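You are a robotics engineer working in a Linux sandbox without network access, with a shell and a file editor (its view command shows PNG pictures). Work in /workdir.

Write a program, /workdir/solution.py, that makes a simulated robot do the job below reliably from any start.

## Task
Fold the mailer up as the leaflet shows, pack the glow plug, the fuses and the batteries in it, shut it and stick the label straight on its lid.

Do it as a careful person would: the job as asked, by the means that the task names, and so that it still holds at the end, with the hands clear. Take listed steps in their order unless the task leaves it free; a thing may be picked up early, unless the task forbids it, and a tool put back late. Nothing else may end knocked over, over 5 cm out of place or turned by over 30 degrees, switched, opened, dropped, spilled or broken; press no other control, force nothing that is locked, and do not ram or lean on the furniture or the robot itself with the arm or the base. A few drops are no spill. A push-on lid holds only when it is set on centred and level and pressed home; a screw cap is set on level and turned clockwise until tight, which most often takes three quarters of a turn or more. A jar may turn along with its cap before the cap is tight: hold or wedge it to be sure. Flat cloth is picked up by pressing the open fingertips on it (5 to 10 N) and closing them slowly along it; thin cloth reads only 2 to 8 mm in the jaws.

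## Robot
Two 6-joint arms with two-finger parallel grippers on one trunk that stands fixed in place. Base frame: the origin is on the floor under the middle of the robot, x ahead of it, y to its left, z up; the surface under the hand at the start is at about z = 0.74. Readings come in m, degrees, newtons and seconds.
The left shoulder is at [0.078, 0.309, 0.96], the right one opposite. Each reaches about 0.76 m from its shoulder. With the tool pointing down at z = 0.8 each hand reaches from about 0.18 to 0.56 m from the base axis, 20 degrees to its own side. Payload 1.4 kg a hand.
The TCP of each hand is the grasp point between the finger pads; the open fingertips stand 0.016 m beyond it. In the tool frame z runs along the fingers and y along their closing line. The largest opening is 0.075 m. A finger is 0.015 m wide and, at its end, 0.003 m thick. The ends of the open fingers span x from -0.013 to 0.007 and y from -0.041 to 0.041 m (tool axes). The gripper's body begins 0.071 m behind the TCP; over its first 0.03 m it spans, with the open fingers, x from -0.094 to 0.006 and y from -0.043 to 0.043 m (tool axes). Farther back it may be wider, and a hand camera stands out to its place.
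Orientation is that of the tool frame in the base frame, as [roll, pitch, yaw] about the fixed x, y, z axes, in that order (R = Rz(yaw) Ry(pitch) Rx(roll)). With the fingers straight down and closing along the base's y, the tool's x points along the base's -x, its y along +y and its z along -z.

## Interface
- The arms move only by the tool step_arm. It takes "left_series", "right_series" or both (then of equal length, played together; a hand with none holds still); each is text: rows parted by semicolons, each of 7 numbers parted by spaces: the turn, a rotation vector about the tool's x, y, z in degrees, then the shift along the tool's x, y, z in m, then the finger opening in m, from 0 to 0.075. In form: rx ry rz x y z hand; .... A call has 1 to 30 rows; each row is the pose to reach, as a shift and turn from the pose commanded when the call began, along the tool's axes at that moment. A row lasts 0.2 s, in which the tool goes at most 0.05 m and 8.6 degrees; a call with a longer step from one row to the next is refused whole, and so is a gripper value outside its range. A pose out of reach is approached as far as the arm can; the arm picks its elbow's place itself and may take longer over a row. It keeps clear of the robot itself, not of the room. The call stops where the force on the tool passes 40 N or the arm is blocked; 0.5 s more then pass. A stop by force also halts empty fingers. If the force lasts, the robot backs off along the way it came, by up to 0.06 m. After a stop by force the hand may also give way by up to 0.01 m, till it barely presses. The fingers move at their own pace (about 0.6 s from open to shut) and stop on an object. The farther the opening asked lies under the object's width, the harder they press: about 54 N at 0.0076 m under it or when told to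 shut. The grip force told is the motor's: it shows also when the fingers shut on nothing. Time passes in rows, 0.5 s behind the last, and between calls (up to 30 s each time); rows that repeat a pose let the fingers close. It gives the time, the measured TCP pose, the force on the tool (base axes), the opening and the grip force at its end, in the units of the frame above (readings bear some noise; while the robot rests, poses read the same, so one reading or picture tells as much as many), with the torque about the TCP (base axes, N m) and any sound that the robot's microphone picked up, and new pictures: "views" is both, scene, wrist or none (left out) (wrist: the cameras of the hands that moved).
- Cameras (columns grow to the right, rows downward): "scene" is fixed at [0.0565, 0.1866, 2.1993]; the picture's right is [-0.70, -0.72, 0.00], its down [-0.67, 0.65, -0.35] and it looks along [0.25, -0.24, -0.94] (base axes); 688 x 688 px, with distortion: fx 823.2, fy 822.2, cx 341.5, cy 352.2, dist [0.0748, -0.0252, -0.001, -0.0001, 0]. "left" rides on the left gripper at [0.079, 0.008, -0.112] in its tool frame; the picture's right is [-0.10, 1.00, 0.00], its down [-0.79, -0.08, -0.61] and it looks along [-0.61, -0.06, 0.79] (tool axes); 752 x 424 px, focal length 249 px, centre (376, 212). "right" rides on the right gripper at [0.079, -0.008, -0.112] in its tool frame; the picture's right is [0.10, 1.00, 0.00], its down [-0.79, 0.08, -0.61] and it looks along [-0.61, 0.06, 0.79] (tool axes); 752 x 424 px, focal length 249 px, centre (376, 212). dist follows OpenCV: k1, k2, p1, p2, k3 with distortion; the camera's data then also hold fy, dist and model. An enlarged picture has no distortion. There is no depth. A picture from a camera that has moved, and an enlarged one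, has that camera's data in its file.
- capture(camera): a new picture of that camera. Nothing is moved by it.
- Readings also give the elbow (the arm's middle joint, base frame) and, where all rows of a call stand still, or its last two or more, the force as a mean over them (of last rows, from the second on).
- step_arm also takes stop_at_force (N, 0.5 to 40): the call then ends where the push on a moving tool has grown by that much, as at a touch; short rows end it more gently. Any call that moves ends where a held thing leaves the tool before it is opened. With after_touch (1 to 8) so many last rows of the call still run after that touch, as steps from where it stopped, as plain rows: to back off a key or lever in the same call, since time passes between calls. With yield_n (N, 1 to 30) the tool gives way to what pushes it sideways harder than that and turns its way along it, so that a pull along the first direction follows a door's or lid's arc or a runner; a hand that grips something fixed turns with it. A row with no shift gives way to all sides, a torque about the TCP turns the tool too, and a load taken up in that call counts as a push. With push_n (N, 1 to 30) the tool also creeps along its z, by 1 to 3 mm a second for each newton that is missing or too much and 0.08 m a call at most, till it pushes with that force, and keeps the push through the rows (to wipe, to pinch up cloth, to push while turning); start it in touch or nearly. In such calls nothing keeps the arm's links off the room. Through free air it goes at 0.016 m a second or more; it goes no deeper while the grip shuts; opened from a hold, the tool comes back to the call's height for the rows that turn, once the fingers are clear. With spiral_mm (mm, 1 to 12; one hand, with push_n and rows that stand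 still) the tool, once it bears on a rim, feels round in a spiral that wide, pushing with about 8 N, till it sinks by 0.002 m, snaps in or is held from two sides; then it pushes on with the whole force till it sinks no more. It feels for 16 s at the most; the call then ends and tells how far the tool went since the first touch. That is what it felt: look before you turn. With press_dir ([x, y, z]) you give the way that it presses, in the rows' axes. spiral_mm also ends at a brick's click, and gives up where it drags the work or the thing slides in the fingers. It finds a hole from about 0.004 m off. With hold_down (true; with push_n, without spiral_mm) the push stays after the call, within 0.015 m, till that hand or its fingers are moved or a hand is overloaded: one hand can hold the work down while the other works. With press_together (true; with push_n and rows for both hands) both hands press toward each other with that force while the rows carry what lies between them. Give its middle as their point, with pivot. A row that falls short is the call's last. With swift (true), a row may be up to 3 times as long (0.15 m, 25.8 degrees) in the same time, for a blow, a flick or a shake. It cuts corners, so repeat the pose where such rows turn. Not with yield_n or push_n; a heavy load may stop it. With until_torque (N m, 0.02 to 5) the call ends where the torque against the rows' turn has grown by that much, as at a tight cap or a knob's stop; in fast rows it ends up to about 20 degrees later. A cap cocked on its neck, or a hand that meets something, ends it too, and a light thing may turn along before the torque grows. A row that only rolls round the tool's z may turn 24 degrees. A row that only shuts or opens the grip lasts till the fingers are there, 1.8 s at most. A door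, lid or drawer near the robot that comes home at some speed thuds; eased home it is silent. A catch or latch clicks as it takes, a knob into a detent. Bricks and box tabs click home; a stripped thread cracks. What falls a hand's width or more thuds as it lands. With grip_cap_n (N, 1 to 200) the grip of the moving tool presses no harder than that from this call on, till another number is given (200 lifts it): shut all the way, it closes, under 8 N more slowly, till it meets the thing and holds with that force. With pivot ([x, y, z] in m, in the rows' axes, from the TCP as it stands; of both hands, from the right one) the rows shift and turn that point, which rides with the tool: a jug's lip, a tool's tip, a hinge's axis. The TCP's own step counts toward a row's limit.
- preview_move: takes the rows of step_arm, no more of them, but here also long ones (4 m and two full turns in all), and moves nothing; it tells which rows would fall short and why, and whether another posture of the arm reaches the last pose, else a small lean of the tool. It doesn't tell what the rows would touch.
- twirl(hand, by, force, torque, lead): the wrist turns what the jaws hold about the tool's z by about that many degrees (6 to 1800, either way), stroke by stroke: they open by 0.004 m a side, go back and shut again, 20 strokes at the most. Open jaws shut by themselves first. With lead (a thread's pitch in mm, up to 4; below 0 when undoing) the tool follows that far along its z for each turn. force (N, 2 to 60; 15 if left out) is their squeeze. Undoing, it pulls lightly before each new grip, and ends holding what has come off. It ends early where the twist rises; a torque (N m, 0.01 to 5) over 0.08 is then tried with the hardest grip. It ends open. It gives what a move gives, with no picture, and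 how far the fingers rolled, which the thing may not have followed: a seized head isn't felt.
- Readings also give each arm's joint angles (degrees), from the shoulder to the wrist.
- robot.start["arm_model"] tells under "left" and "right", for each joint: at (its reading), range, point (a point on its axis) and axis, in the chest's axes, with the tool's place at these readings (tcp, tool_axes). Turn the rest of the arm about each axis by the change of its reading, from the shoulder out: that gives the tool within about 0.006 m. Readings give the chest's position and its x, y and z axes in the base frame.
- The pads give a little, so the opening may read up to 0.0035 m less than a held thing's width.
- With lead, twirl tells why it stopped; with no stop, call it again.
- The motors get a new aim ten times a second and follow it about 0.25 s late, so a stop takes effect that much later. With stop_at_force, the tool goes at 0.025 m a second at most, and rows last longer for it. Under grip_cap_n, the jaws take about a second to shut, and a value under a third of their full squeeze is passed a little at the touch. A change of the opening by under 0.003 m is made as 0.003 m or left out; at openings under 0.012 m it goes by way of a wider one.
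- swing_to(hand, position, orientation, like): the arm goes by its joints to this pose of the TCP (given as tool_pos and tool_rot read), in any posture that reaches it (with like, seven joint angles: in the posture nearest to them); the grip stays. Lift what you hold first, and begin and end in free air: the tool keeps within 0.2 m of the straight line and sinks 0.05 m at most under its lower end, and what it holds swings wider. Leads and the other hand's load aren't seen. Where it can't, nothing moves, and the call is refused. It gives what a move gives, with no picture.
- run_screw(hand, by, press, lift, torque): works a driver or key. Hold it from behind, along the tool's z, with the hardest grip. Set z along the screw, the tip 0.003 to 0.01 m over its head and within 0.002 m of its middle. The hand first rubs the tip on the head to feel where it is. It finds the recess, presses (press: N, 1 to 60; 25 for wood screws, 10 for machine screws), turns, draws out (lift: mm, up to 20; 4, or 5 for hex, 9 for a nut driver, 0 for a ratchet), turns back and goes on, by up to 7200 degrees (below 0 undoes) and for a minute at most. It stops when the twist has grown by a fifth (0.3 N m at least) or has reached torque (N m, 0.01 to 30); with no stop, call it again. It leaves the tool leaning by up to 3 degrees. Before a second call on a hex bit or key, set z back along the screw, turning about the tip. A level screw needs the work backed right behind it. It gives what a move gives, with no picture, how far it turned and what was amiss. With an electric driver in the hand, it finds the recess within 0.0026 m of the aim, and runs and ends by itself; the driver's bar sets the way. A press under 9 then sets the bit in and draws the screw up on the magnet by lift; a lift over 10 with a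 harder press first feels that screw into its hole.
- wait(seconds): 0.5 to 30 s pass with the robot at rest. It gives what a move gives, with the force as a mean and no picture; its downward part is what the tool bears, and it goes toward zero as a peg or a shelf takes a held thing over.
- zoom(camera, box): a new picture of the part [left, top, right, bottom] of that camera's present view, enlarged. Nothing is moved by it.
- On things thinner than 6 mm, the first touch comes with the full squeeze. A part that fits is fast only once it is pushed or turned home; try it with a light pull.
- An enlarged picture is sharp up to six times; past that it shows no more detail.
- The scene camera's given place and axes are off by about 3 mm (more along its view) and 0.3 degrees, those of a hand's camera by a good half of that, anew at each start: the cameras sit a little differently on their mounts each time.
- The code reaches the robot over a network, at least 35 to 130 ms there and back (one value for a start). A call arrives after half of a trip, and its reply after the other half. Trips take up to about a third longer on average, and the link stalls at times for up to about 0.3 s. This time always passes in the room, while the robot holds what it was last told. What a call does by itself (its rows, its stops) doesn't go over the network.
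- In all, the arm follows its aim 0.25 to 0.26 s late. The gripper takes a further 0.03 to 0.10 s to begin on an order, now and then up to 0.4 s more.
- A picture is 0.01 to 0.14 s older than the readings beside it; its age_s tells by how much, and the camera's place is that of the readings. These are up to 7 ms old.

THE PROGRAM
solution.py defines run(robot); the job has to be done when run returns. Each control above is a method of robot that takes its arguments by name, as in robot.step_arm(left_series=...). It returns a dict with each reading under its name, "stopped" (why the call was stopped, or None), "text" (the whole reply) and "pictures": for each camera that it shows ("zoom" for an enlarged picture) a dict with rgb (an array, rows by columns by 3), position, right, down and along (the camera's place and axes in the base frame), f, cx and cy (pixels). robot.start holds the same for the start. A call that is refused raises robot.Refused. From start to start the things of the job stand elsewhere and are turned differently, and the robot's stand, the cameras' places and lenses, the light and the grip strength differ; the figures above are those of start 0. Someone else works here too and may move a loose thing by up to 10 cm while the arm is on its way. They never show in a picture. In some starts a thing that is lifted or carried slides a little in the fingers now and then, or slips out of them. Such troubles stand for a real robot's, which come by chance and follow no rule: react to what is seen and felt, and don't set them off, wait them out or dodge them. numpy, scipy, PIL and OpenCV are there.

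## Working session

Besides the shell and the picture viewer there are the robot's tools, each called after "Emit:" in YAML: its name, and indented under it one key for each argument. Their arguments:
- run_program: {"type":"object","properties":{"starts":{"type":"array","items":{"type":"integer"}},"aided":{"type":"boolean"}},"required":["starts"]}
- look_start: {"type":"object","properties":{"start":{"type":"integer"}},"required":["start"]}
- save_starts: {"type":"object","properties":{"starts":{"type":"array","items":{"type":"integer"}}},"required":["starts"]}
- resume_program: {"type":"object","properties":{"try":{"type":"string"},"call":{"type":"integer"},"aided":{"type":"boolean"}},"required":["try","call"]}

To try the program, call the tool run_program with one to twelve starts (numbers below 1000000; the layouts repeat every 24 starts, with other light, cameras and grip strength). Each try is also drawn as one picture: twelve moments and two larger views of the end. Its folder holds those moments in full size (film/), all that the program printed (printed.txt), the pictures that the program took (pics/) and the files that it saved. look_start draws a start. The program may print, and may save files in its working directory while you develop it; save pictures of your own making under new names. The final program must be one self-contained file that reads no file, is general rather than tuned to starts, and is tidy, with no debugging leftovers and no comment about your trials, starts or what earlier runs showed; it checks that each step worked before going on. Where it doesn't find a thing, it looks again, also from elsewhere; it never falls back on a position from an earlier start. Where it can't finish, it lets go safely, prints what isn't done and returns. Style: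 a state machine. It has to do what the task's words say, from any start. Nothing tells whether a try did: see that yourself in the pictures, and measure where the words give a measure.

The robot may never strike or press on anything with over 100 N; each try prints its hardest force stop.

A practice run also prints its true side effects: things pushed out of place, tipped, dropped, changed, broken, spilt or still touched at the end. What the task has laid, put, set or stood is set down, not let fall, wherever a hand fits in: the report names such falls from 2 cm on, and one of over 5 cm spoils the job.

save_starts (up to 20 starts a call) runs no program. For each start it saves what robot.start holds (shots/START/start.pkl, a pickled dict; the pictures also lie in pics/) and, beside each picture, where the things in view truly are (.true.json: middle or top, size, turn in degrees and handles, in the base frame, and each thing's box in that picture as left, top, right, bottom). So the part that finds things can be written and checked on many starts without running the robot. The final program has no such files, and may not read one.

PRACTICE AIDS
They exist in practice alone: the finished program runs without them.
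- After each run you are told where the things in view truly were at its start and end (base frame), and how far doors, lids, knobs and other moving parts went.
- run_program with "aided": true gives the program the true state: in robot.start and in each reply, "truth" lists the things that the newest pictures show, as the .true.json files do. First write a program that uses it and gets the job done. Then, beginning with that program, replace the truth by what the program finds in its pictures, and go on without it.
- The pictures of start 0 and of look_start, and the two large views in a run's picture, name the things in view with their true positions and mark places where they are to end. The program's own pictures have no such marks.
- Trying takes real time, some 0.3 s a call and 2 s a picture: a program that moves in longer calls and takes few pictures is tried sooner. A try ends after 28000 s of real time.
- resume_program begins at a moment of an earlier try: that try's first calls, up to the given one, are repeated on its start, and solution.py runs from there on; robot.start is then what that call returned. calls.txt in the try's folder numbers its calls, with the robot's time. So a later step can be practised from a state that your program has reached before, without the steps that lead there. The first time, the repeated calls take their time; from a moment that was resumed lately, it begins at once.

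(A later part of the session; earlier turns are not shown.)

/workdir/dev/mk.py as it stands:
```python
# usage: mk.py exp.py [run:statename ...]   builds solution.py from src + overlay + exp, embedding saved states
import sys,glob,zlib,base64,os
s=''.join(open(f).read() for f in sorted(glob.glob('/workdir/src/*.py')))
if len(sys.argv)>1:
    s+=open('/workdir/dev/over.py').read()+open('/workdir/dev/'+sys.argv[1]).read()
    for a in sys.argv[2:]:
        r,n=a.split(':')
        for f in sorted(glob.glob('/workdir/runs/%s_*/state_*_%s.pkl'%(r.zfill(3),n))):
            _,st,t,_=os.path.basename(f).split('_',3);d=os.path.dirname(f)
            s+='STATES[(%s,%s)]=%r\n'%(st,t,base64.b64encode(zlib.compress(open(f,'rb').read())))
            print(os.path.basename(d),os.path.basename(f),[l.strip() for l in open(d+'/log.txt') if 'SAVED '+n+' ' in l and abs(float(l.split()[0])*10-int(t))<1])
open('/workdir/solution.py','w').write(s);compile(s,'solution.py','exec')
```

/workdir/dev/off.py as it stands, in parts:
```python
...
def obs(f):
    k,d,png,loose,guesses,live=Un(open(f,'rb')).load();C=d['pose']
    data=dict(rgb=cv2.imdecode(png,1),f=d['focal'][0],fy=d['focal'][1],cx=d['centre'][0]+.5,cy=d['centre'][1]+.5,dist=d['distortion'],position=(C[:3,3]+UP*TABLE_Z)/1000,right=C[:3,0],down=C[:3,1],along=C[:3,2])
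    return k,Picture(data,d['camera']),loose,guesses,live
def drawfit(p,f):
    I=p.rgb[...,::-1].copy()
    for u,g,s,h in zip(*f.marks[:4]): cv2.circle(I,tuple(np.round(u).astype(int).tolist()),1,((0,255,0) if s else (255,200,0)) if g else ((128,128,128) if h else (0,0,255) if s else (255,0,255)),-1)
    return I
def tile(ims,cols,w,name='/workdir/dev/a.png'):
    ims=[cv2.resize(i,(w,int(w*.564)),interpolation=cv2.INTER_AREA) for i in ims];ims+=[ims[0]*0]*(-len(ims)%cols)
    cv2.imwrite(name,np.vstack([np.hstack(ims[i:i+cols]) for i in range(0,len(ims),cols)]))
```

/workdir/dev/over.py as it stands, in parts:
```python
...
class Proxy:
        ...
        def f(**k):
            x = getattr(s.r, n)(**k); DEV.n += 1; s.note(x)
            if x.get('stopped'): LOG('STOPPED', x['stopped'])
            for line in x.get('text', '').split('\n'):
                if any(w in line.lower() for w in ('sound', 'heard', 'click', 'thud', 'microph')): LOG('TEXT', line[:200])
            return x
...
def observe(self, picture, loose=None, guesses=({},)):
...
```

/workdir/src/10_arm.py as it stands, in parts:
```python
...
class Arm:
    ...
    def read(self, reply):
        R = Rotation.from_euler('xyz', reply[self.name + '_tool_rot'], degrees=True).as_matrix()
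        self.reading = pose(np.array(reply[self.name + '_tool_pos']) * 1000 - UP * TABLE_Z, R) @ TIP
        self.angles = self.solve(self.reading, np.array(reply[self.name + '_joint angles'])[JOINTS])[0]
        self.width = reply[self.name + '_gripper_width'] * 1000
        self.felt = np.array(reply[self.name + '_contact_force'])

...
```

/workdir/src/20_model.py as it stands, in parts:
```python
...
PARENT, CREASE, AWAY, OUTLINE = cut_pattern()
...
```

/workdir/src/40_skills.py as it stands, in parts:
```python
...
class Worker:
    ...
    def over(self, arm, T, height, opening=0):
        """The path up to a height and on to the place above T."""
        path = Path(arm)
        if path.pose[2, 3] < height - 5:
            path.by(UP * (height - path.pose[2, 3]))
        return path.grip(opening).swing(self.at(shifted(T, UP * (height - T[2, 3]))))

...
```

```bash
cd /workdir; for s in 20 44; do echo == $s; grep -vE "see[1-5] |swung" runs/022_start$s/log.txt | sed 's/  */ /g'; done
```

```text
== 20
 8.3 hold r [41. 38.7 5.4] aim [35. 35. 4.5] F [-0.6 11.8 30.2] | @431,32,169 t0
 10.6 touch 0.0 [ 5.9 -0.6 -2.1]
 12.1 stroke 32/36 off 1 l [ 40.2 -109.8 28.7] aim [ 40.9 -108.1 32.4] F [ -0.4 -15.2 1.3] | fr=30 @431,32,169 t0
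 14.4 rest | fr=12 @431,32,169 t0
 14.4 see6 l ok 171/30 d-0,0,0 fr=5(12)
 17.2 touch 11.0 [ 3.3 0.1 -0.3]
 19.2 stroke 84/90 off 1 l [ 38.5 -65.6 46.1] aim [ 38.3 -60.7 47.2] F [ 1.8 -4.3 0.9] | fr=83 @431,32,169 t0
 20.0 stroke 86/90 off 1 l [ 38.5 -63.5 46.2] aim [ 38.3 -60.7 47.2] F [ 1. -5.2 1.1] | fr=85 @431,32,169 t0
 23.7 dwell l [ 38.5 -63.5 46.2] aim [ 38.3 -60.7 47.2] F [ 1. -5.2 1.1] | fr=87 @431,32,169 t0
 31.3 dwell l [ 38.5 -63.5 46.2] aim [ 38.3 -60.7 47.2] F [ 1. -5.2 1.1] | fr=89 @431,33,169 t0
 33.2 rest | fr=51 @431,33,169 t0
 33.2 see7 l ok 231/45 d-0,-0,0 fr=51(51)
 35.7 touch 18.0 [-1.3 1.8 1.2]
 37.8 stroke 117/135 off 14 l [ 36.2 -46.4 25.8] aim [ 33.7 -30.2 31. ] F [ 3.3 -5.9 4. ] | fr=113 @431,33,169 t0
 39.9 rest | fr=57 @431,33,169 t0
 39.9 see8 l ok 260/38 d-0,0,0 fr=58(57)
 42.4 touch 18.0 [1.9 3.7 0.4]
 45.0 stroke 143/172 off 7 l [ 39.3 -29.5 22.6] aim [ 36.9 -16.1 7.8] F [ 1.9 -3.7 13.6] | fr=138 Rfrea=-5 Lfrea=-5 @431,33,169 t0
 45.9 stroke 145/172 off 7 l [ 39.1 -28.6 21.1] aim [ 36.9 -16.1 7.8] F [ 0.1 -4.1 15.3] | fr=141 Rfrea=-12 Lfrea=-12 @431,33,169 t0
 46.7 stroke 147/172 off 6 l [ 39. -27.8 20.4] aim [ 36.9 -16.1 7.8] F [ 0.7 -3.8 17. ] | fr=143 Rfrea=-17 Lfrea=-17 @431,33,169 t0
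 49.0 rest | fr=78 Rfrea=-5 Lfrea=-5 @431,33,169 t0
 49.0 see9 l ok 238/30 d-0,0,-0 fr=79(78)
 51.5 touch 18.0 [-0.1 3.7 1.4]
 53.7 stroke 147/172 off 2 l [ 36.1 -24.3 24.1] aim [ 34.9 -16.1 8.7] F [ 2.3 -1.8 12.6] | fr=142 Rfrea=-13 Lfrea=-13 @431,34,169 t0
 54.7 stroke 149/172 off 2 l [ 36. -23.3 22.7] aim [ 34.9 -16.1 8.7] F [ 1.1 -2.4 15.4] | fr=144 Rfrea=-20 Lfrea=-20 @431,34,169 t0
 55.6 stroke 151/172 off 2 l [ 35.6 -22.4 21.7] aim [ 34.9 -16.1 8.7] F [ 1.2 -3.2 16.2] | fr=146 Rfrea=-25 Lfrea=-25 @431,34,169 t0
 55.6 !card 3 row 2 l:front 5
 57.3 pressed l [ 36.2 -18.9 12.2] aim [ 35. -19.2 1.8] F [-1.2 -1.7 24.3] | fr=161 Rfrea=-74 Lfrea=-74 @431,34,169 t0
 57.3 !card 5 row 0 l:front 7
 59.8 rest | fr=89 Rfrea=-37 Lfrea=-37 @431,34,169 t0
 59.8 see10 l ok 292/26 d0,0,-0 fr=88(89)
 70.7 waited | fr=89 Rfrea=-37 Lfrea=-37 @431,34,169 t0
101.4 waited | fr=89 Rfrea=-37 Lfrea=-37 @431,35,169 t0
== 44
 8.0 hold r [39.1 39. 7.4] aim [35. 35. 4.5] F [-0.7 9.6 29.3] | @431,31,169 t0
 10.4 touch 0.0 [ 5.7 0.7 -2.3]
 11.7 stroke 27/36 off 1 l [ 40.2 -110.9 24.3] aim [ 40.7 -106.8 32.1] F [ -1.7 -15.3 -0.8] | fr=25 @431,31,169 t0
 13.7 rest | fr=9 @431,31,169 t0
 13.7 see6 l ok 170/26 d-0,0,0 fr=1(9)
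 16.5 touch 7.7 [ 2. 0.6 -0.4]
 19.7 stroke 145/172 off 8 l [ 38.8 -24. 25.2] aim [37. -9. 8.4] F [ 1.6 -4.7 15. ] | fr=140 Rfrea=-9 Lfrea=-9 @431,32,169 t0
 20.5 stroke 148/172 off 8 l [ 38.6 -22.7 23.3] aim [37. -9. 8.4] F [ 1.6 -5.1 15.5] | fr=144 Rfrea=-19 Lfrea=-19 @431,32,169 t0
 21.3 stroke 151/172 off 7 l [ 38.2 -21.5 21.8] aim [37. -9. 8.4] F [ 0.9 -4.3 16.9] | fr=147 Rfrea=-27 Lfrea=-27 @431,32,169 t0
 23.6 rest | fr=79 Rfrea=-10 @431,32,169 t0
 23.6 see7 l ok 280/30 d-0,0,0 fr=78(79)
 26.0 touch 18.0 [0.2 3.2 2. ]
 28.1 stroke 150/172 off 2 l [ 37.1 -23.2 23.4] aim [ 35.2 -16.6 9.3] F [ 1.2 -1.9 12.3] | fr=143 Rfrea=-18 Lfrea=-18 @431,32,169 t0
 28.9 stroke 152/172 off 2 l [ 37. -22.1 21.9] aim [ 35.2 -16.6 9.3] F [ 0.7 -1. 13. ] | fr=145 Rfrea=-24 Lfrea=-24 @431,32,169 t0
 29.7 stroke 154/172 off 2 l [ 36.7 -21. 21. ] aim [ 35.2 -16.6 9.3] F [ 0.9 -1.7 16.7] | fr=147 Rfrea=-28 Lfrea=-28 @431,32,169 t0
 40.3 dwell l [ 36.7 -21. 21. ] aim [ 35.2 -16.6 9.3] F [ 0.9 -1.7 16.7] | fr=158 Rfrea=-68 Lfrea=-68 @431,32,169 t0
 40.3 !card 8 row 0 l:front 7
 42.6 rest | fr=92 Rfrea=-32 Lfrea=-32 @431,32,169 t0
 42.6 see8 l ok 295/22 d-0,0,0 fr=92(92)
 45.2 touch 18.0 [-1.1 5.5 2.5]
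 45.2 !card -0 row 5 l:front 6
 47.1 stroke 156/172 off 3 l [ 36.4 -18.3 19.9] aim [ 33.9 -14.3 9.9] F [ 1.2 -1.8 10.2] | fr=149 Rfrea=-40 Lfrea=-40 @431,33,169 t0
 47.1 !card -0 row 0 l:front 1
 47.9 stroke 161/172 off 2 l [ 36.2 -16.8 17. ] aim [ 33.9 -14.3 9.9] F [-0.2 -1.2 10.2] | fr=154 Rfrea=-55 Lfrea=-55 @431,33,169 t0
 47.9 !card -0 row 0 l:front 1
 48.7 stroke 164/172 off 2 l [ 36.1 -15.6 15.2] aim [ 33.9 -14.3 9.9] F [ 1.3 -0.8 11.2] | fr=157 Rfrea=-65 Lfrea=-65 @431,33,169 t0
 48.7 !card -1 row 1 l:front 5
 50.4 pressed l [ 34.7 -15.8 12. ] aim [ 35. -19.2 1.8] F [ 0.3 -1.4 27.1] | fr=161 Rfrea=-78 Lfrea=-78 @431,33,169 t0
 50.4 !card 1 row 0 l:front 7
 52.9 rest | fr=94 Rfrea=-39 Lfrea=-39 @431,33,169 t0
 52.9 see9 l ok 296/22 d-0,0,0 fr=94(94)
 63.8 waited | fr=94 Rfrea=-39 Lfrea=-39 @431,33,169 t0
 94.3 waited | fr=94 Rfrea=-39 Lfrea=-39 @431,34,169 t0
```

```bash
cd /workdir
cat > dev/t10.py <<'E'
exec(open('/workdir/dev/off.py').read())
TN={'front':'front wall','back':'back wall','lid':'lid','flap':'tuck flap'}
ims=[]
for r,i in (('021_start20',6),('021_start20',8),('021_start20',9),('022_start20',6),('022_start44',6),('022_start20',9)):
    k,p,loose,g,live=obs('/workdir/runs/%s/obs/%03d.pkl'%(r,i));t=live['mailer front wall']['now'];x,P=k.x.copy(),k.P.copy();o=[]
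    for d in (-30,-16,-8,8,16,30,0):
        k.x,k.P=x.copy(),P.copy();k.angles['front']=t+d;k.observe(p,{'front':20});f=k.last_fit;o.append('%.0f:%d/%d'%(f.angles['front'],f.matched,f.missed))
    print(r,i,t,*o);ims.append(drawfit(p,f))
tile(ims,2,752)
E
python3 dev/t10.py
```

```text
021_start20 6 8.7 -27:118/79 -10:109/75 -8:109/75 -6:113/74 -5:113/73 49:84/98 -7:111/75
021_start20 8 42.3 39:272/47 40:266/50 40:266/48 40:263/51 58:222/39 71:219/91 40:267/47
021_start20 9 45.7 43:244/57 43:240/61 43:244/57 43:239/62 62:198/57 78:201/88 43:240/61
022_start20 6 12.3 -29:126/70 -2:113/60 -1:123/59 0:128/56 1:129/55 46:86/90 -0:127/56
022_start44 6 9.2 -25:168/36 -9:118/58 -6:117/58 -2:133/54 -1:139/49 53:91/81 -4:132/55
022_start20 9 77.8 48:213/43 59:223/42 70:214/38 79:238/30 98:209/31 105:209/34 79:238/30
```

View /workdir/dev/a.png

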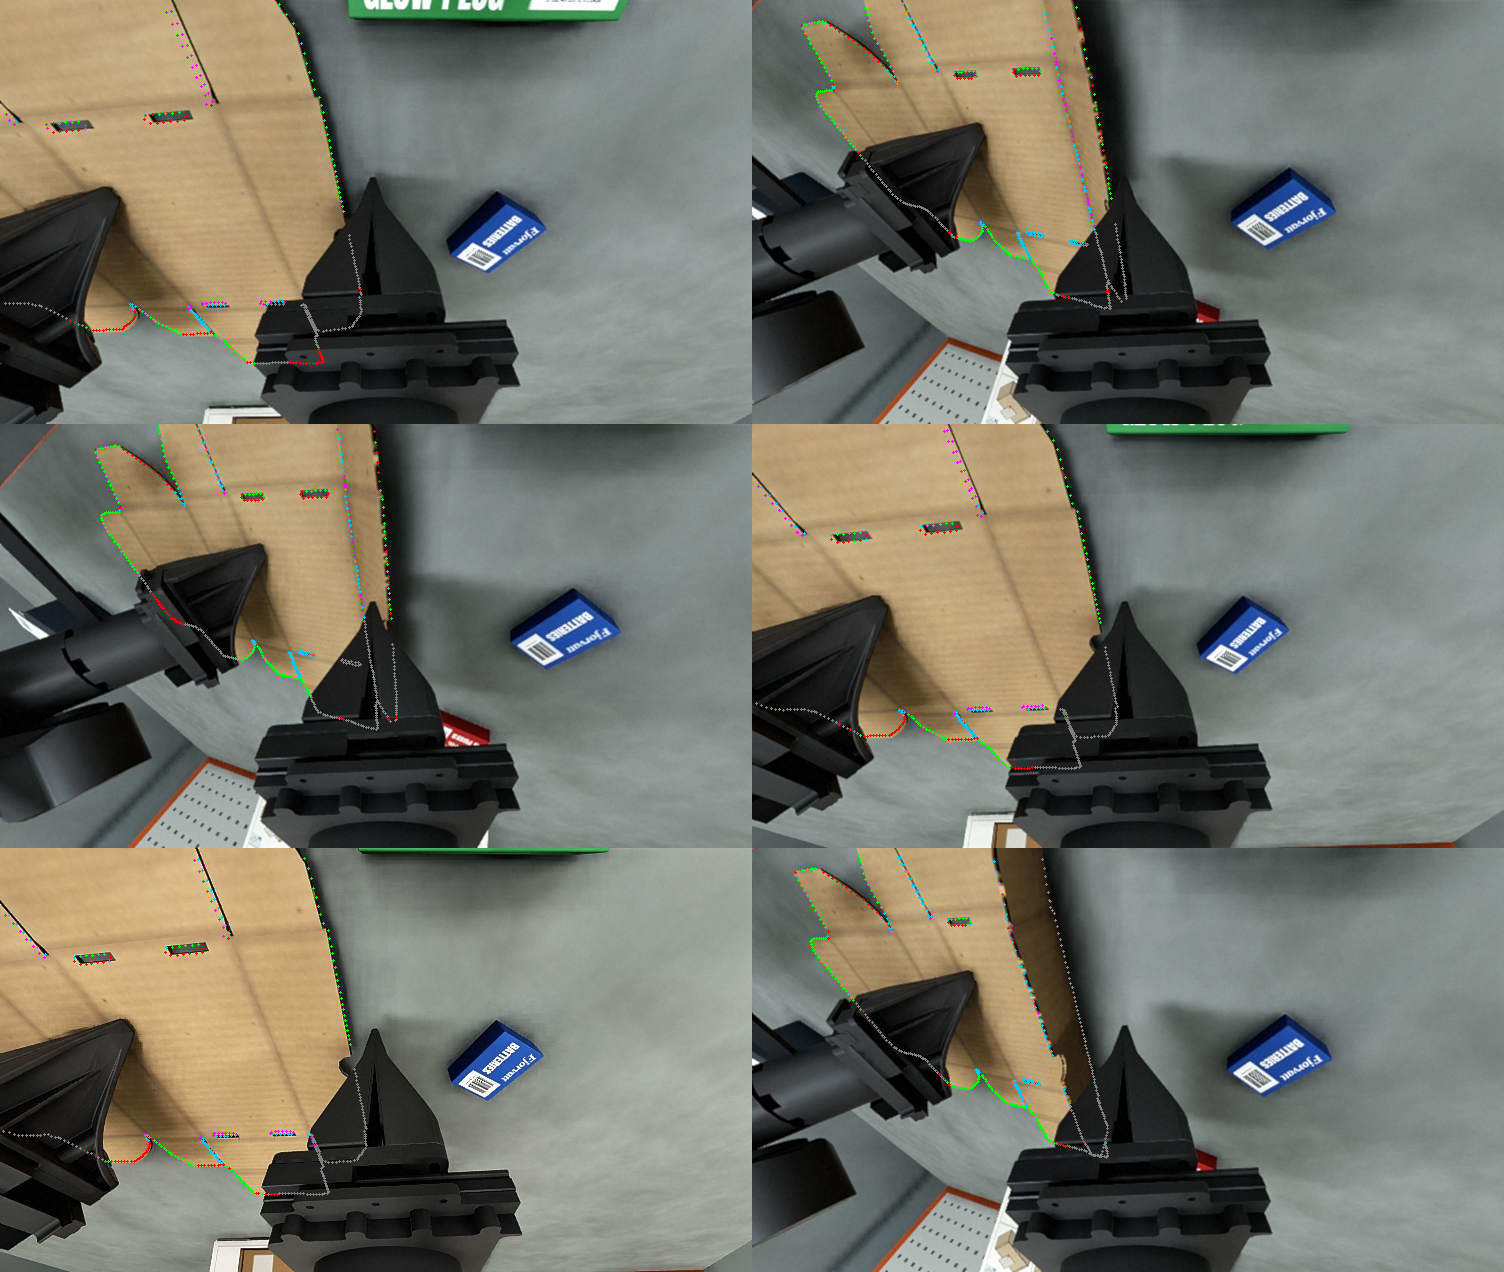

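```bash
cd /workdir; ls; ls dev src runs | head -100; wc -l src/* dev/*.py
```

```text
dev
pics
runs
shots
solution.py
src
start0
dev:
a.png
an3.py
an4.py
an6.py
b.png
b.sh
cal.pkl
dry.py
e1.py
e2.py
e3.py
e4.py
e5.py
e6.py
e7.py
e8.py
k.py
lib.py
m0.png
m1.png
m2.png
m3.png
mk.py
mont.py
off.py
over.py
rect.py
rmap.py
sheet.py
t1.py
t10.py
t2.py
t3.py
t4.py
t5.py
t6.py
t7.py
t8.py
t9.py
vis.py
vt.py
x1.py
x2.py

runs:
003_start5
004_start5
005_start5
006_start5
007_start5
008_start29
008_start5
009_start5
010_start5
011_start29
011_start5
011_start53
012_start29
012_start5
013_start29
013_start5
013_start53
013_start77
014_start29
014_start5
015_start116
015_start140
015_start164
015_start20
015_start44
015_start68
015_start92
016_start188
016_start197
016_start20
016_start44
016_start68
017_start20
017_start44
017_start68
018_start44
019_start20
019_start44
019_start68
019_start92
020_start20
020_start44
021_start20
021_start44
022_start20
022_start44

src:
00_geom.py
10_arm.py
20_model.py
30_vision.py
40_skills.py
  117 src/00_geom.py
  232 src/10_arm.py
   89 src/20_model.py
  248 src/30_vision.py
  119 src/40_skills.py
   17 dev/an3.py
   14 dev/an4.py
   38 dev/an6.py
   25 dev/dry.py
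   11 dev/e1.py
   15 dev/e2.py
   22 dev/e3.py
   10 dev/e4.py
   27 dev/e5.py
   24 dev/e6.py
   56 dev/e7.py
   55 dev/e8.py
   12 dev/k.py
  130 dev/lib.py
   12 dev/mk.py
   10 dev/mont.py
   24 dev/off.py
  127 dev/over.py
   14 dev/rect.py
   10 dev/rmap.py
   16 dev/sheet.py
    8 dev/t1.py
    9 dev/t10.py
   18 dev/t2.py
   34 dev/t3.py
   12 dev/t4.py
    9 dev/t5.py
   10 dev/t6.py
    8 dev/t7.py
    7 dev/t8.py
   11 dev/t9.py
  123 dev/vis.py
   11 dev/vt.py
   30 dev/x1.py
   28 dev/x2.py
 1792 total
```

```bash
cd /workdir; cat src/00_geom.py src/10_arm.py src/20_model.py
```

```text
"""Folds a roll-end mailer, packs three cartons in it, shuts it and labels it.

Lengths are in millimetres, angles in degrees and forces in newtons; heights count from the table top.
The mailer's frame has its origin under the middle of the base, +y towards the lid and +x to the right.
A hand's pose is that of the middle of its fingertips, with the tool's axes.
"""
import cv2
import numpy as np
from scipy.ndimage import map_coordinates
from scipy.spatial.transform import Rotation

TABLE_Z = 740.0
UP = np.array([0.0, 0.0, 1.0])
HANDS = ('left', 'right')


class Trouble(Exception):
    """A step did not go as it should."""


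# ---------------------------------------------------------------- geometry

def sin(a):
    return np.sin(np.radians(a))


def cos(a):
    return np.cos(np.radians(a))


def wrap(a, period=360):
    return (a + period / 2) % period - period / 2


def unit(v):
    return np.asarray(v, float) / np.linalg.norm(v)


def heading(a):
    return np.array([cos(a), sin(a), 0.0])


def bearing(v):
    return np.degrees(np.arctan2(v[1], v[0]))


def turn(v):
    """Rotation matrix of a rotation vector."""
    return cv2.Rodrigues(np.radians(np.asarray(v, float)))[0]


def turn_of(R):
    return np.degrees(Rotation.from_matrix(R).as_rotvec())


def pose(p=(0, 0, 0), R=None):
    T = np.eye(4)
    T[:3, 3] = p
    if R is not None:
        T[:3, :3] = R
    return T


def flat_pose(x, y, yaw):
    return pose([x, y, 0], turn(UP * yaw))


def inv(T):
    return pose(-T[:3, :3].T @ T[:3, 3], T[:3, :3].T)


def apply(T, X):
    return np.asarray(X, float) @ T[:3, :3].T + T[:3, 3]


def shifted(T, v):
    return pose(T[:3, 3] + v, T[:3, :3])


def blend(A, B, t):
    return pose(A[:3, 3] + (B[:3, 3] - A[:3, 3]) * t, A[:3, :3] @ turn(turn_of(A[:3, :3].T @ B[:3, :3]) * t))


def gap(A, B):
    """Distance and angle between two poses."""
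    return np.linalg.norm(A[:3, 3] - B[:3, 3]), np.linalg.norm(turn_of(A[:3, :3].T @ B[:3, :3]))


def rigid(axes):
    u, _, v = np.linalg.svd(np.array(axes, float).T)
    return u @ v


def attitude(camera, *leans):
    """Fingers down and the camera at a bearing; then the hand's top leans, by (bearing, angle) in turn."""
    R = np.column_stack([heading(camera), heading(camera - 90), -UP])
    for towards, angle in leans:
        R = turn(heading(towards + 90) * angle) @ R
    return R


def rectangle(x0, x1, y0, y1):
    return np.array([(x0, y0), (x1, y0), (x1, y1), (x0, y1)], float)


def outside(outline, X):
    """How far points lie outside a convex, anticlockwise outline (negative: inside)."""
    edge = np.roll(outline, -1, 0) - outline
    normal = np.c_[edge[:, 1], -edge[:, 0]] / np.linalg.norm(edge, axis=1)[:, None]
    return (X[..., :2] @ normal.T - (outline * normal).sum(1)).max(-1)


def slope(f, x, h=0.05):
    """Jacobian by differences."""
    y = f(x)
    return np.array([(f(x + h * e) - y) / h for e in np.eye(len(x))]).T


# ---------------------------------------------------------------- arms

JOINTS = [0, 1, 3, 4, 5, 6]
TIP = pose([1, 0, 16])                                            # the fingertips, seen from the TCP
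SERVO_GIVE = np.degrees(1 / np.array([80, 80, 80, 13, 13, 10.0]))   # degrees per N m
GEAR_GIVE = np.array([0.08, 0.065, 0.065, 0.2, 0.2, 0.2])         # the part that the readings miss
FRICTION = np.array([0.45, 1.1, 0.85, 0.65, 0.65, 0.65])          # how far a joint trails its command
SAG = np.array([0, -0.14, -0.03, 0, 0, 0])
NO_FORCE = np.zeros(3)


def finger_points(opening=0.0):
    """Points on the two fingers, in the hand's frame."""
    points = []
    for z in np.arange(0, -72, -1.5):
        back = np.interp(z, [-71, -51, 0], [-96, -56, -6])
        thick = np.interp(z, [-76, -26, -16, 0], [25, 8, 6, 3])
        points += [(x, s * (opening / 2 + t), z) for x in np.linspace(back, 6, 5) for t in (0, thick) for s in (1, -1)]
    return np.array(points)


SHUT_FINGERS = finger_points()


def standing(R, x, y, z=0.0, opening=0.0):
    """The pose in which the lowest point of the fingers is at height z."""
    return pose([x, y, z - (finger_points(opening)[:20] @ R[2]).min()], R)


class Arm:
    """Kinematics of one arm, what it was last told, and where it truly is."""

    def __init__(self, name, start):
        model = start['arm_model'][name]
        chest = np.array(start['chest position']) * 1000 - UP * TABLE_Z
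        self.name = name
        self.side = 1 if name == 'left' else -1
        self.zero = np.array(model['at'])[JOINTS]
        self.low, self.high = np.array(model['range'])[JOINTS].T
        self.points = np.array(model['point'])[JOINTS] * 1000 + chest
        self.axes = np.array([unit(a) for a in np.array(model['axis'])[JOINTS]])
        self.end = pose(np.array(model['tcp']) * 1000 + chest, rigid(model['tool_axes'])) @ TIP
        self.offset = np.zeros(6)       # true joint angles less their readings
        self.trim = np.zeros(6)         # added to the command to take out what is left of the friction
        self.sense = np.zeros(6)        # the way each joint last moved
        self.force = NO_FORCE
        self.read(start)
        self.opening = self.width
        self.resign()

    def read(self, reply):
        R = Rotation.from_euler('xyz', reply[self.name + '_tool_rot'], degrees=True).as_matrix()
        self.reading = pose(np.array(reply[self.name + '_tool_pos']) * 1000 - UP * TABLE_Z, R) @ TIP
        self.angles = self.solve(self.reading, np.array(reply[self.name + '_joint angles'])[JOINTS])[0]
        self.width = reply[self.name + '_gripper_width'] * 1000
        self.felt = np.array(reply[self.name + '_contact_force'])

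    def resign(self):
        """After a stop the robot holds the pose that it reads."""
        self.command, self.force, self.trim = self.reading, NO_FORCE, np.zeros(6)
        self.aim = self.angles + self.offset

    def forward(self, q, jacobian=False):
        T, points, axes = np.eye(4), [], []
        for point, axis, angle in zip(self.points, self.axes, q - self.zero):
            points.append(apply(T, point))
            axes.append(T[:3, :3] @ axis)
            R = turn(axis * angle)
            T = T @ pose(point - R @ point, R)
        T = T @ self.end
        if not jacobian:
            return T
        return T, np.vstack([np.radians(np.cross(axes, T[:3, 3] - points).T), np.transpose(axes)])

    def solve(self, T, q):
        """Joint angles for a pose, from a guess, and by how much they miss it."""
        weight = np.array([1, 1, 1, 3, 3, 3.0])
        for _ in range(40):
            F, J = self.forward(q, True)
            error = np.r_[T[:3, 3] - F[:3, 3], turn_of(T[:3, :3] @ F[:3, :3].T)] * weight
            if np.abs(error).max() < 0.02:
                break
            J = J * weight[:, None]
            step = J.T @ np.linalg.solve(J @ J.T + 0.03 * np.eye(6), error)
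            last, q = q, np.clip(q + step * min(1, 25 / np.abs(step).max()), self.low, self.high)
            if np.abs(q - last).max() < 1e-3:
                break
        return q, np.linalg.norm(error)

    def posture(self, T):
        """Joint angles for a pose anywhere, or None if it is out of reach."""
        swing = bearing(T[:3, 3] - self.points[0])
        roll = wrap(swing + 180 - bearing(T[:3, 0]))
        q, miss = self.solve(T, np.array([-self.side * swing, 45, 75, 50, 90, -self.side * np.clip(roll, -110, 110)]))
        return q if miss < 1 and (q > self.low + 2).all() and (q < self.high - 2).all() else None

    def torques(self, q, force):
        return np.degrees(self.forward(q, True)[1][:3].T @ force) / 1000

    def true_pose(self, offset=None):
        offset = self.offset if offset is None else offset
        return self.forward(self.angles + offset - GEAR_GIVE * self.torques(self.angles, self.force))

    def order(self, q, force):
        """The pose to command so that the joints come to q while the fingertips push with this force."""
        self.sense = np.clip(self.sense + (q - self.aim) / 0.05, -1, 1)
        self.trim = self.trim * np.exp(-np.abs(q - self.aim).max() / 20)
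        self.aim, self.force = q, force
        lead = FRICTION * self.sense + SAG + self.trim + (SERVO_GIVE + GEAR_GIVE) * self.torques(q, force)
        return self.forward(np.clip(q - self.offset + lead, self.low, self.high))


class Path:
    """Rows of one hand: joint angles, the force to push with and the opening."""

    def __init__(self, arm):
        self.arm, self.rows = arm, []
        self.q, self.force, self.opening = arm.aim, arm.force, arm.opening

    @property
    def pose(self):
        return self.arm.forward(self.q)

    def add(self, q, force):
        self.q, self.force = q, force
        self.rows.append((q, force, self.opening))

    def to(self, T, force=NO_FORCE, step=30, rows=1):
        """In a straight line."""
        A, before = self.pose, self.force
        distance, angle = gap(A, T)
        n = int(max(rows, np.ceil(distance / step), np.ceil(angle / 7)))
        for t in np.arange(1, n + 1) / n:
            q, miss = self.arm.solve(blend(A, T, t), self.q)
            if miss > 12:
                raise Trouble('the %s hand cannot reach its place' % self.arm.name)
            self.add(q, before + (force - before) * t)
        return self

    def by(self, v, **options):
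        return self.to(shifted(self.pose, v), **options)

    def swing(self, T):
        """By the joints, through free air."""
        start, goal = self.q, self.arm.posture(T)
        if goal is None:
            raise Trouble('the %s hand cannot reach its place' % self.arm.name)
        distance, angle = gap(self.pose, T)
        n = int(max(1, np.ceil(distance / 38), np.ceil(angle / 7), np.ceil(np.abs(goal - start).max() / 9)))
        for t in np.arange(1, n + 1) / n:
            self.add(start + (goal - start) * t, NO_FORCE)
        return self

    def grip(self, opening):
        self.opening = opening
        return self

    def dwell(self, rows=1):
        for _ in range(rows):
            self.add(self.q, self.force)
        return self


class Rig:
    """The robot: plays paths and takes pictures."""

    def __init__(self, robot):
        self.robot = robot
        self.arms = {name: Arm(name, robot.start) for name in HANDS}
        self.heard = ''

    def take(self, reply):
        for arm in self.arms.values():
            if arm.name + '_tool_pos' in reply:
                arm.read(reply)
        self.heard += reply.get('text', '')
        return reply

    def play(self, *paths, **options):
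        """Plays the paths together. Raises Trouble if the robot stops on the way."""
        n = max(len(p.rows) for p in paths)
        arms = [p.dwell(n - len(p.rows)).arm for p in paths]
        rows, last = [], [arm.command for arm in arms]
        for i in range(n):
            goal = [p.arm.order(*p.rows[i][:2]) for p in paths]
            parts = max(int(max(d / 44, a / 8)) + 1 for d, a in map(gap, last, goal))
            for t in np.arange(1, parts + 1) / parts:
                rows.append([(blend(A, B, t), p.rows[i][2]) for A, B, p in zip(last, goal, paths)])
            last = goal
        for first in range(0, len(rows), 30):
            chunk = rows[first:first + 30]
            series = {arm.name + '_series': '; '.join(self.row_text(arm, *row[k]) for row in chunk)
                      for k, arm in enumerate(arms)}
            reply = self.take(self.robot.step_arm(**series, **options))
            for arm, (T, opening) in zip(arms, chunk[-1]):
                arm.command, arm.opening = T, opening
            if reply['stopped']:
                for arm in arms:
                    arm.resign()
                raise Trouble(reply['stopped'])

    @staticmethod
    def row_text(arm, T, opening):
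        D = TIP @ inv(arm.command) @ T @ inv(TIP)
        return ' '.join('%.5f' % v for v in np.r_[turn_of(D[:3, :3]), D[:3, 3] / 1000, opening / 1000])

    def swing_to(self, arm, T):
        """Moves a hand to a pose by the robot's own means, which also tells what it is commanded to."""
        tool = T @ inv(TIP)
        self.take(self.robot.swing_to(
            hand=arm.name, position=((tool[:3, 3] + UP * TABLE_Z) / 1000).tolist(),
            orientation=Rotation.from_matrix(tool[:3, :3]).as_euler('xyz', degrees=True).tolist(),
            like=np.insert(arm.posture(T), 2, 0).tolist()))
        arm.resign()
        arm.command = T

    def settle(self, arm, T, within=1.5, tries=3):
        """Brings a free hand that is near a pose onto it."""
        for _ in range(tries):
            if gap(arm.true_pose(), T)[0] <= within:
                break
            goal = arm.solve(T, arm.aim)[0]
            lag = arm.aim - (arm.angles + arm.offset)
            arm.trim = np.clip(arm.trim + 0.8 * lag, -1.5, 1.5)
            path = Path(arm)
            path.add(goal, NO_FORCE)
            self.play(path)

    def picture(self, camera):
        return Picture(self.take(self.robot.capture(camera=camera))['pictures'][camera], camera)


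# ---------------------------------------------------------------- the mailer's shape

HALF = 1.4      # half the thickness of the card


def quarter(x, y, r, first):
    return [(x + r * cos(a), y + r * sin(a)) for a in first + np.linspace(0, 90, 5)]


def cut_pattern():
    """For each panel: its parent, a point on its crease, the way away from the crease, and its outline."""
    flap = [(-77.7, 224.3), (77.7, 224.3)] + quarter(55.7, 255, 22, 0) + quarter(-55.7, 255, 22, 90)
    ear = [(90, 60), (138.5, 60), (142.5, 64), (142.5, 97), (118, 111), (90, 113)]
    wing = [(82, 117), (95, 120.3), (105, 127.3), (115, 139), (131.5, 163.5), (131.5, 201), (82, 218)]
    inner = [(158, -54), (214.7, -51), (214.7, 51), (158, 54)]
    panels = {'base': (None, (0, 0), (0, 1), rectangle(-93.2, 93.2, -56.6, 56.6)),
              'front': ('base', (0, -56.6), (0, -1), rectangle(-90, 90, -114.8, -56.6)),
              'back': ('base', (0, 56.6), (0, 1), rectangle(-90, 90, 56.6, 114.8)),
              'lid': ('back', (0, 114.8), (0, 1), rectangle(-82, 82, 114.8, 224.3)),
              'flap': ('lid', (0, 224.3), (0, 1), flap)}
    for s, side in ((1, 'right '), (-1, 'left ')):
        def mirrored(outline, t=1):
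            return (np.array(outline) * (s, t))[::s * t]
        panels[side + 'front ear'] = ('front', (s * 90, 0), (s, 0), mirrored(ear, -1))
        panels[side + 'back ear'] = ('back', (s * 90, 0), (s, 0), mirrored(ear))
        panels[side + 'outer'] = ('base', (s * 93.2, 0), (s, 0), mirrored(rectangle(93.2, 151.2, -58.2, 58.2)))
        panels[side + 'top'] = (side + 'outer', (s * 151.2, 0), (s, 0), mirrored(rectangle(151.2, 158, -55, 55)))
        panels[side + 'inner'] = (side + 'top', (s * 158, 0), (s, 0), mirrored(inner))
        panels[side + 'wing'] = ('lid', (s * 82, 0), (s, 0), mirrored(wing))
    return ({n: p[0] for n, p in panels.items()}, {n: np.r_[p[1], 0.0] for n, p in panels.items()},
            {n: np.r_[p[2], 0.0] for n, p in panels.items()}, {n: np.array(p[3], float) for n, p in panels.items()})


PARENT, CREASE, AWAY, OUTLINE = cut_pattern()
PANELS = list(PARENT)
SLOTS = [rectangle(x - 2.2, x + 2.2, y - 12, y + 12) for x in (-86.2, 86.2) for y in (-30, 30)]


def panel_frames(angles):
    """Where each panel's flat coordinates lie in the mailer's frame at these crease angles."""
    frames = {'base': pose(UP * HALF)}
    for name in PANELS[1:]:
        away = AWAY[name]
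        R = turn(np.array([away[1], -away[0], 0]) * angles[name])
        frames[name] = frames[PARENT[name]] @ pose(CREASE[name] - R @ CREASE[name], R)
    return frames


def edge_samples(spacing=4):
    """Points along all cut edges and creases: panel number, place, tangent, outward normal, is a crease."""
    samples = []
    loops = [(name, OUTLINE[name], 1) for name in PANELS] + [('base', slot, -1) for slot in SLOTS]
    for name, outline, sign in loops:
        joined = [other for other in PANELS if PARENT[other] == name or PARENT[name] == other]
        for a, b in zip(outline, np.roll(outline, -1, 0)):
            along = unit(b - a)
            out = sign * np.array([along[1], -along[0]])
            n = max(1, int(np.linalg.norm(b - a) / spacing))
            for p in a + np.outer((np.arange(n) + 0.5) / n, b - a):
                notch = name == 'front' and abs(p[0]) < 12 and p[1] < -114
                tab = name.endswith('inner') and abs(p[0]) > 214 and 18 < abs(p[1]) < 42
                beyond = [other for other in joined if outside(OUTLINE[other], p + out / 2) < 0]
                if not notch and beyond in ([], [PARENT[name]]):
                    samples.append([PANELS.index(name), *(p + out * 3 * tab), 0, *along, 0, *out, 0, len(beyond)])
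    samples = np.array(samples)
    return samples[:, 0].astype(int), samples[:, 1:4], samples[:, 4:7], samples[:, 7:10], samples[:, 10] > 0


EDGE_PANEL, EDGE_POINT, EDGE_TANGENT, EDGE_OUT, EDGE_IS_CREASE = edge_samples()


def card_met(frames, eye, X, skip=None):
    """For rays from the eye through points X: how far along (1 at X) each first meets card, and which panel."""
    depth, which = np.full(len(X), np.inf), np.full(len(X), -1)
    for i, name in enumerate(PANELS):
        back = inv(frames[name])
        origin = apply(back, eye)
        rays = apply(back, X) - origin
        t = (np.sign(origin[2]) * HALF - origin[2]) / np.where(abs(rays[:, 2]) < 1e-9, 1e-9, rays[:, 2])
        spot = origin + t[:, None] * rays
        met = (t > 0) & (t < depth) & (outside(OUTLINE[name], spot) < 0)
        if name == 'base':
            met &= outside(SLOTS[-1], abs(spot)) > 0
        if skip is not None:
            met &= skip != i
        depth[met], which[met] = t[met], i
    return depth, which
```

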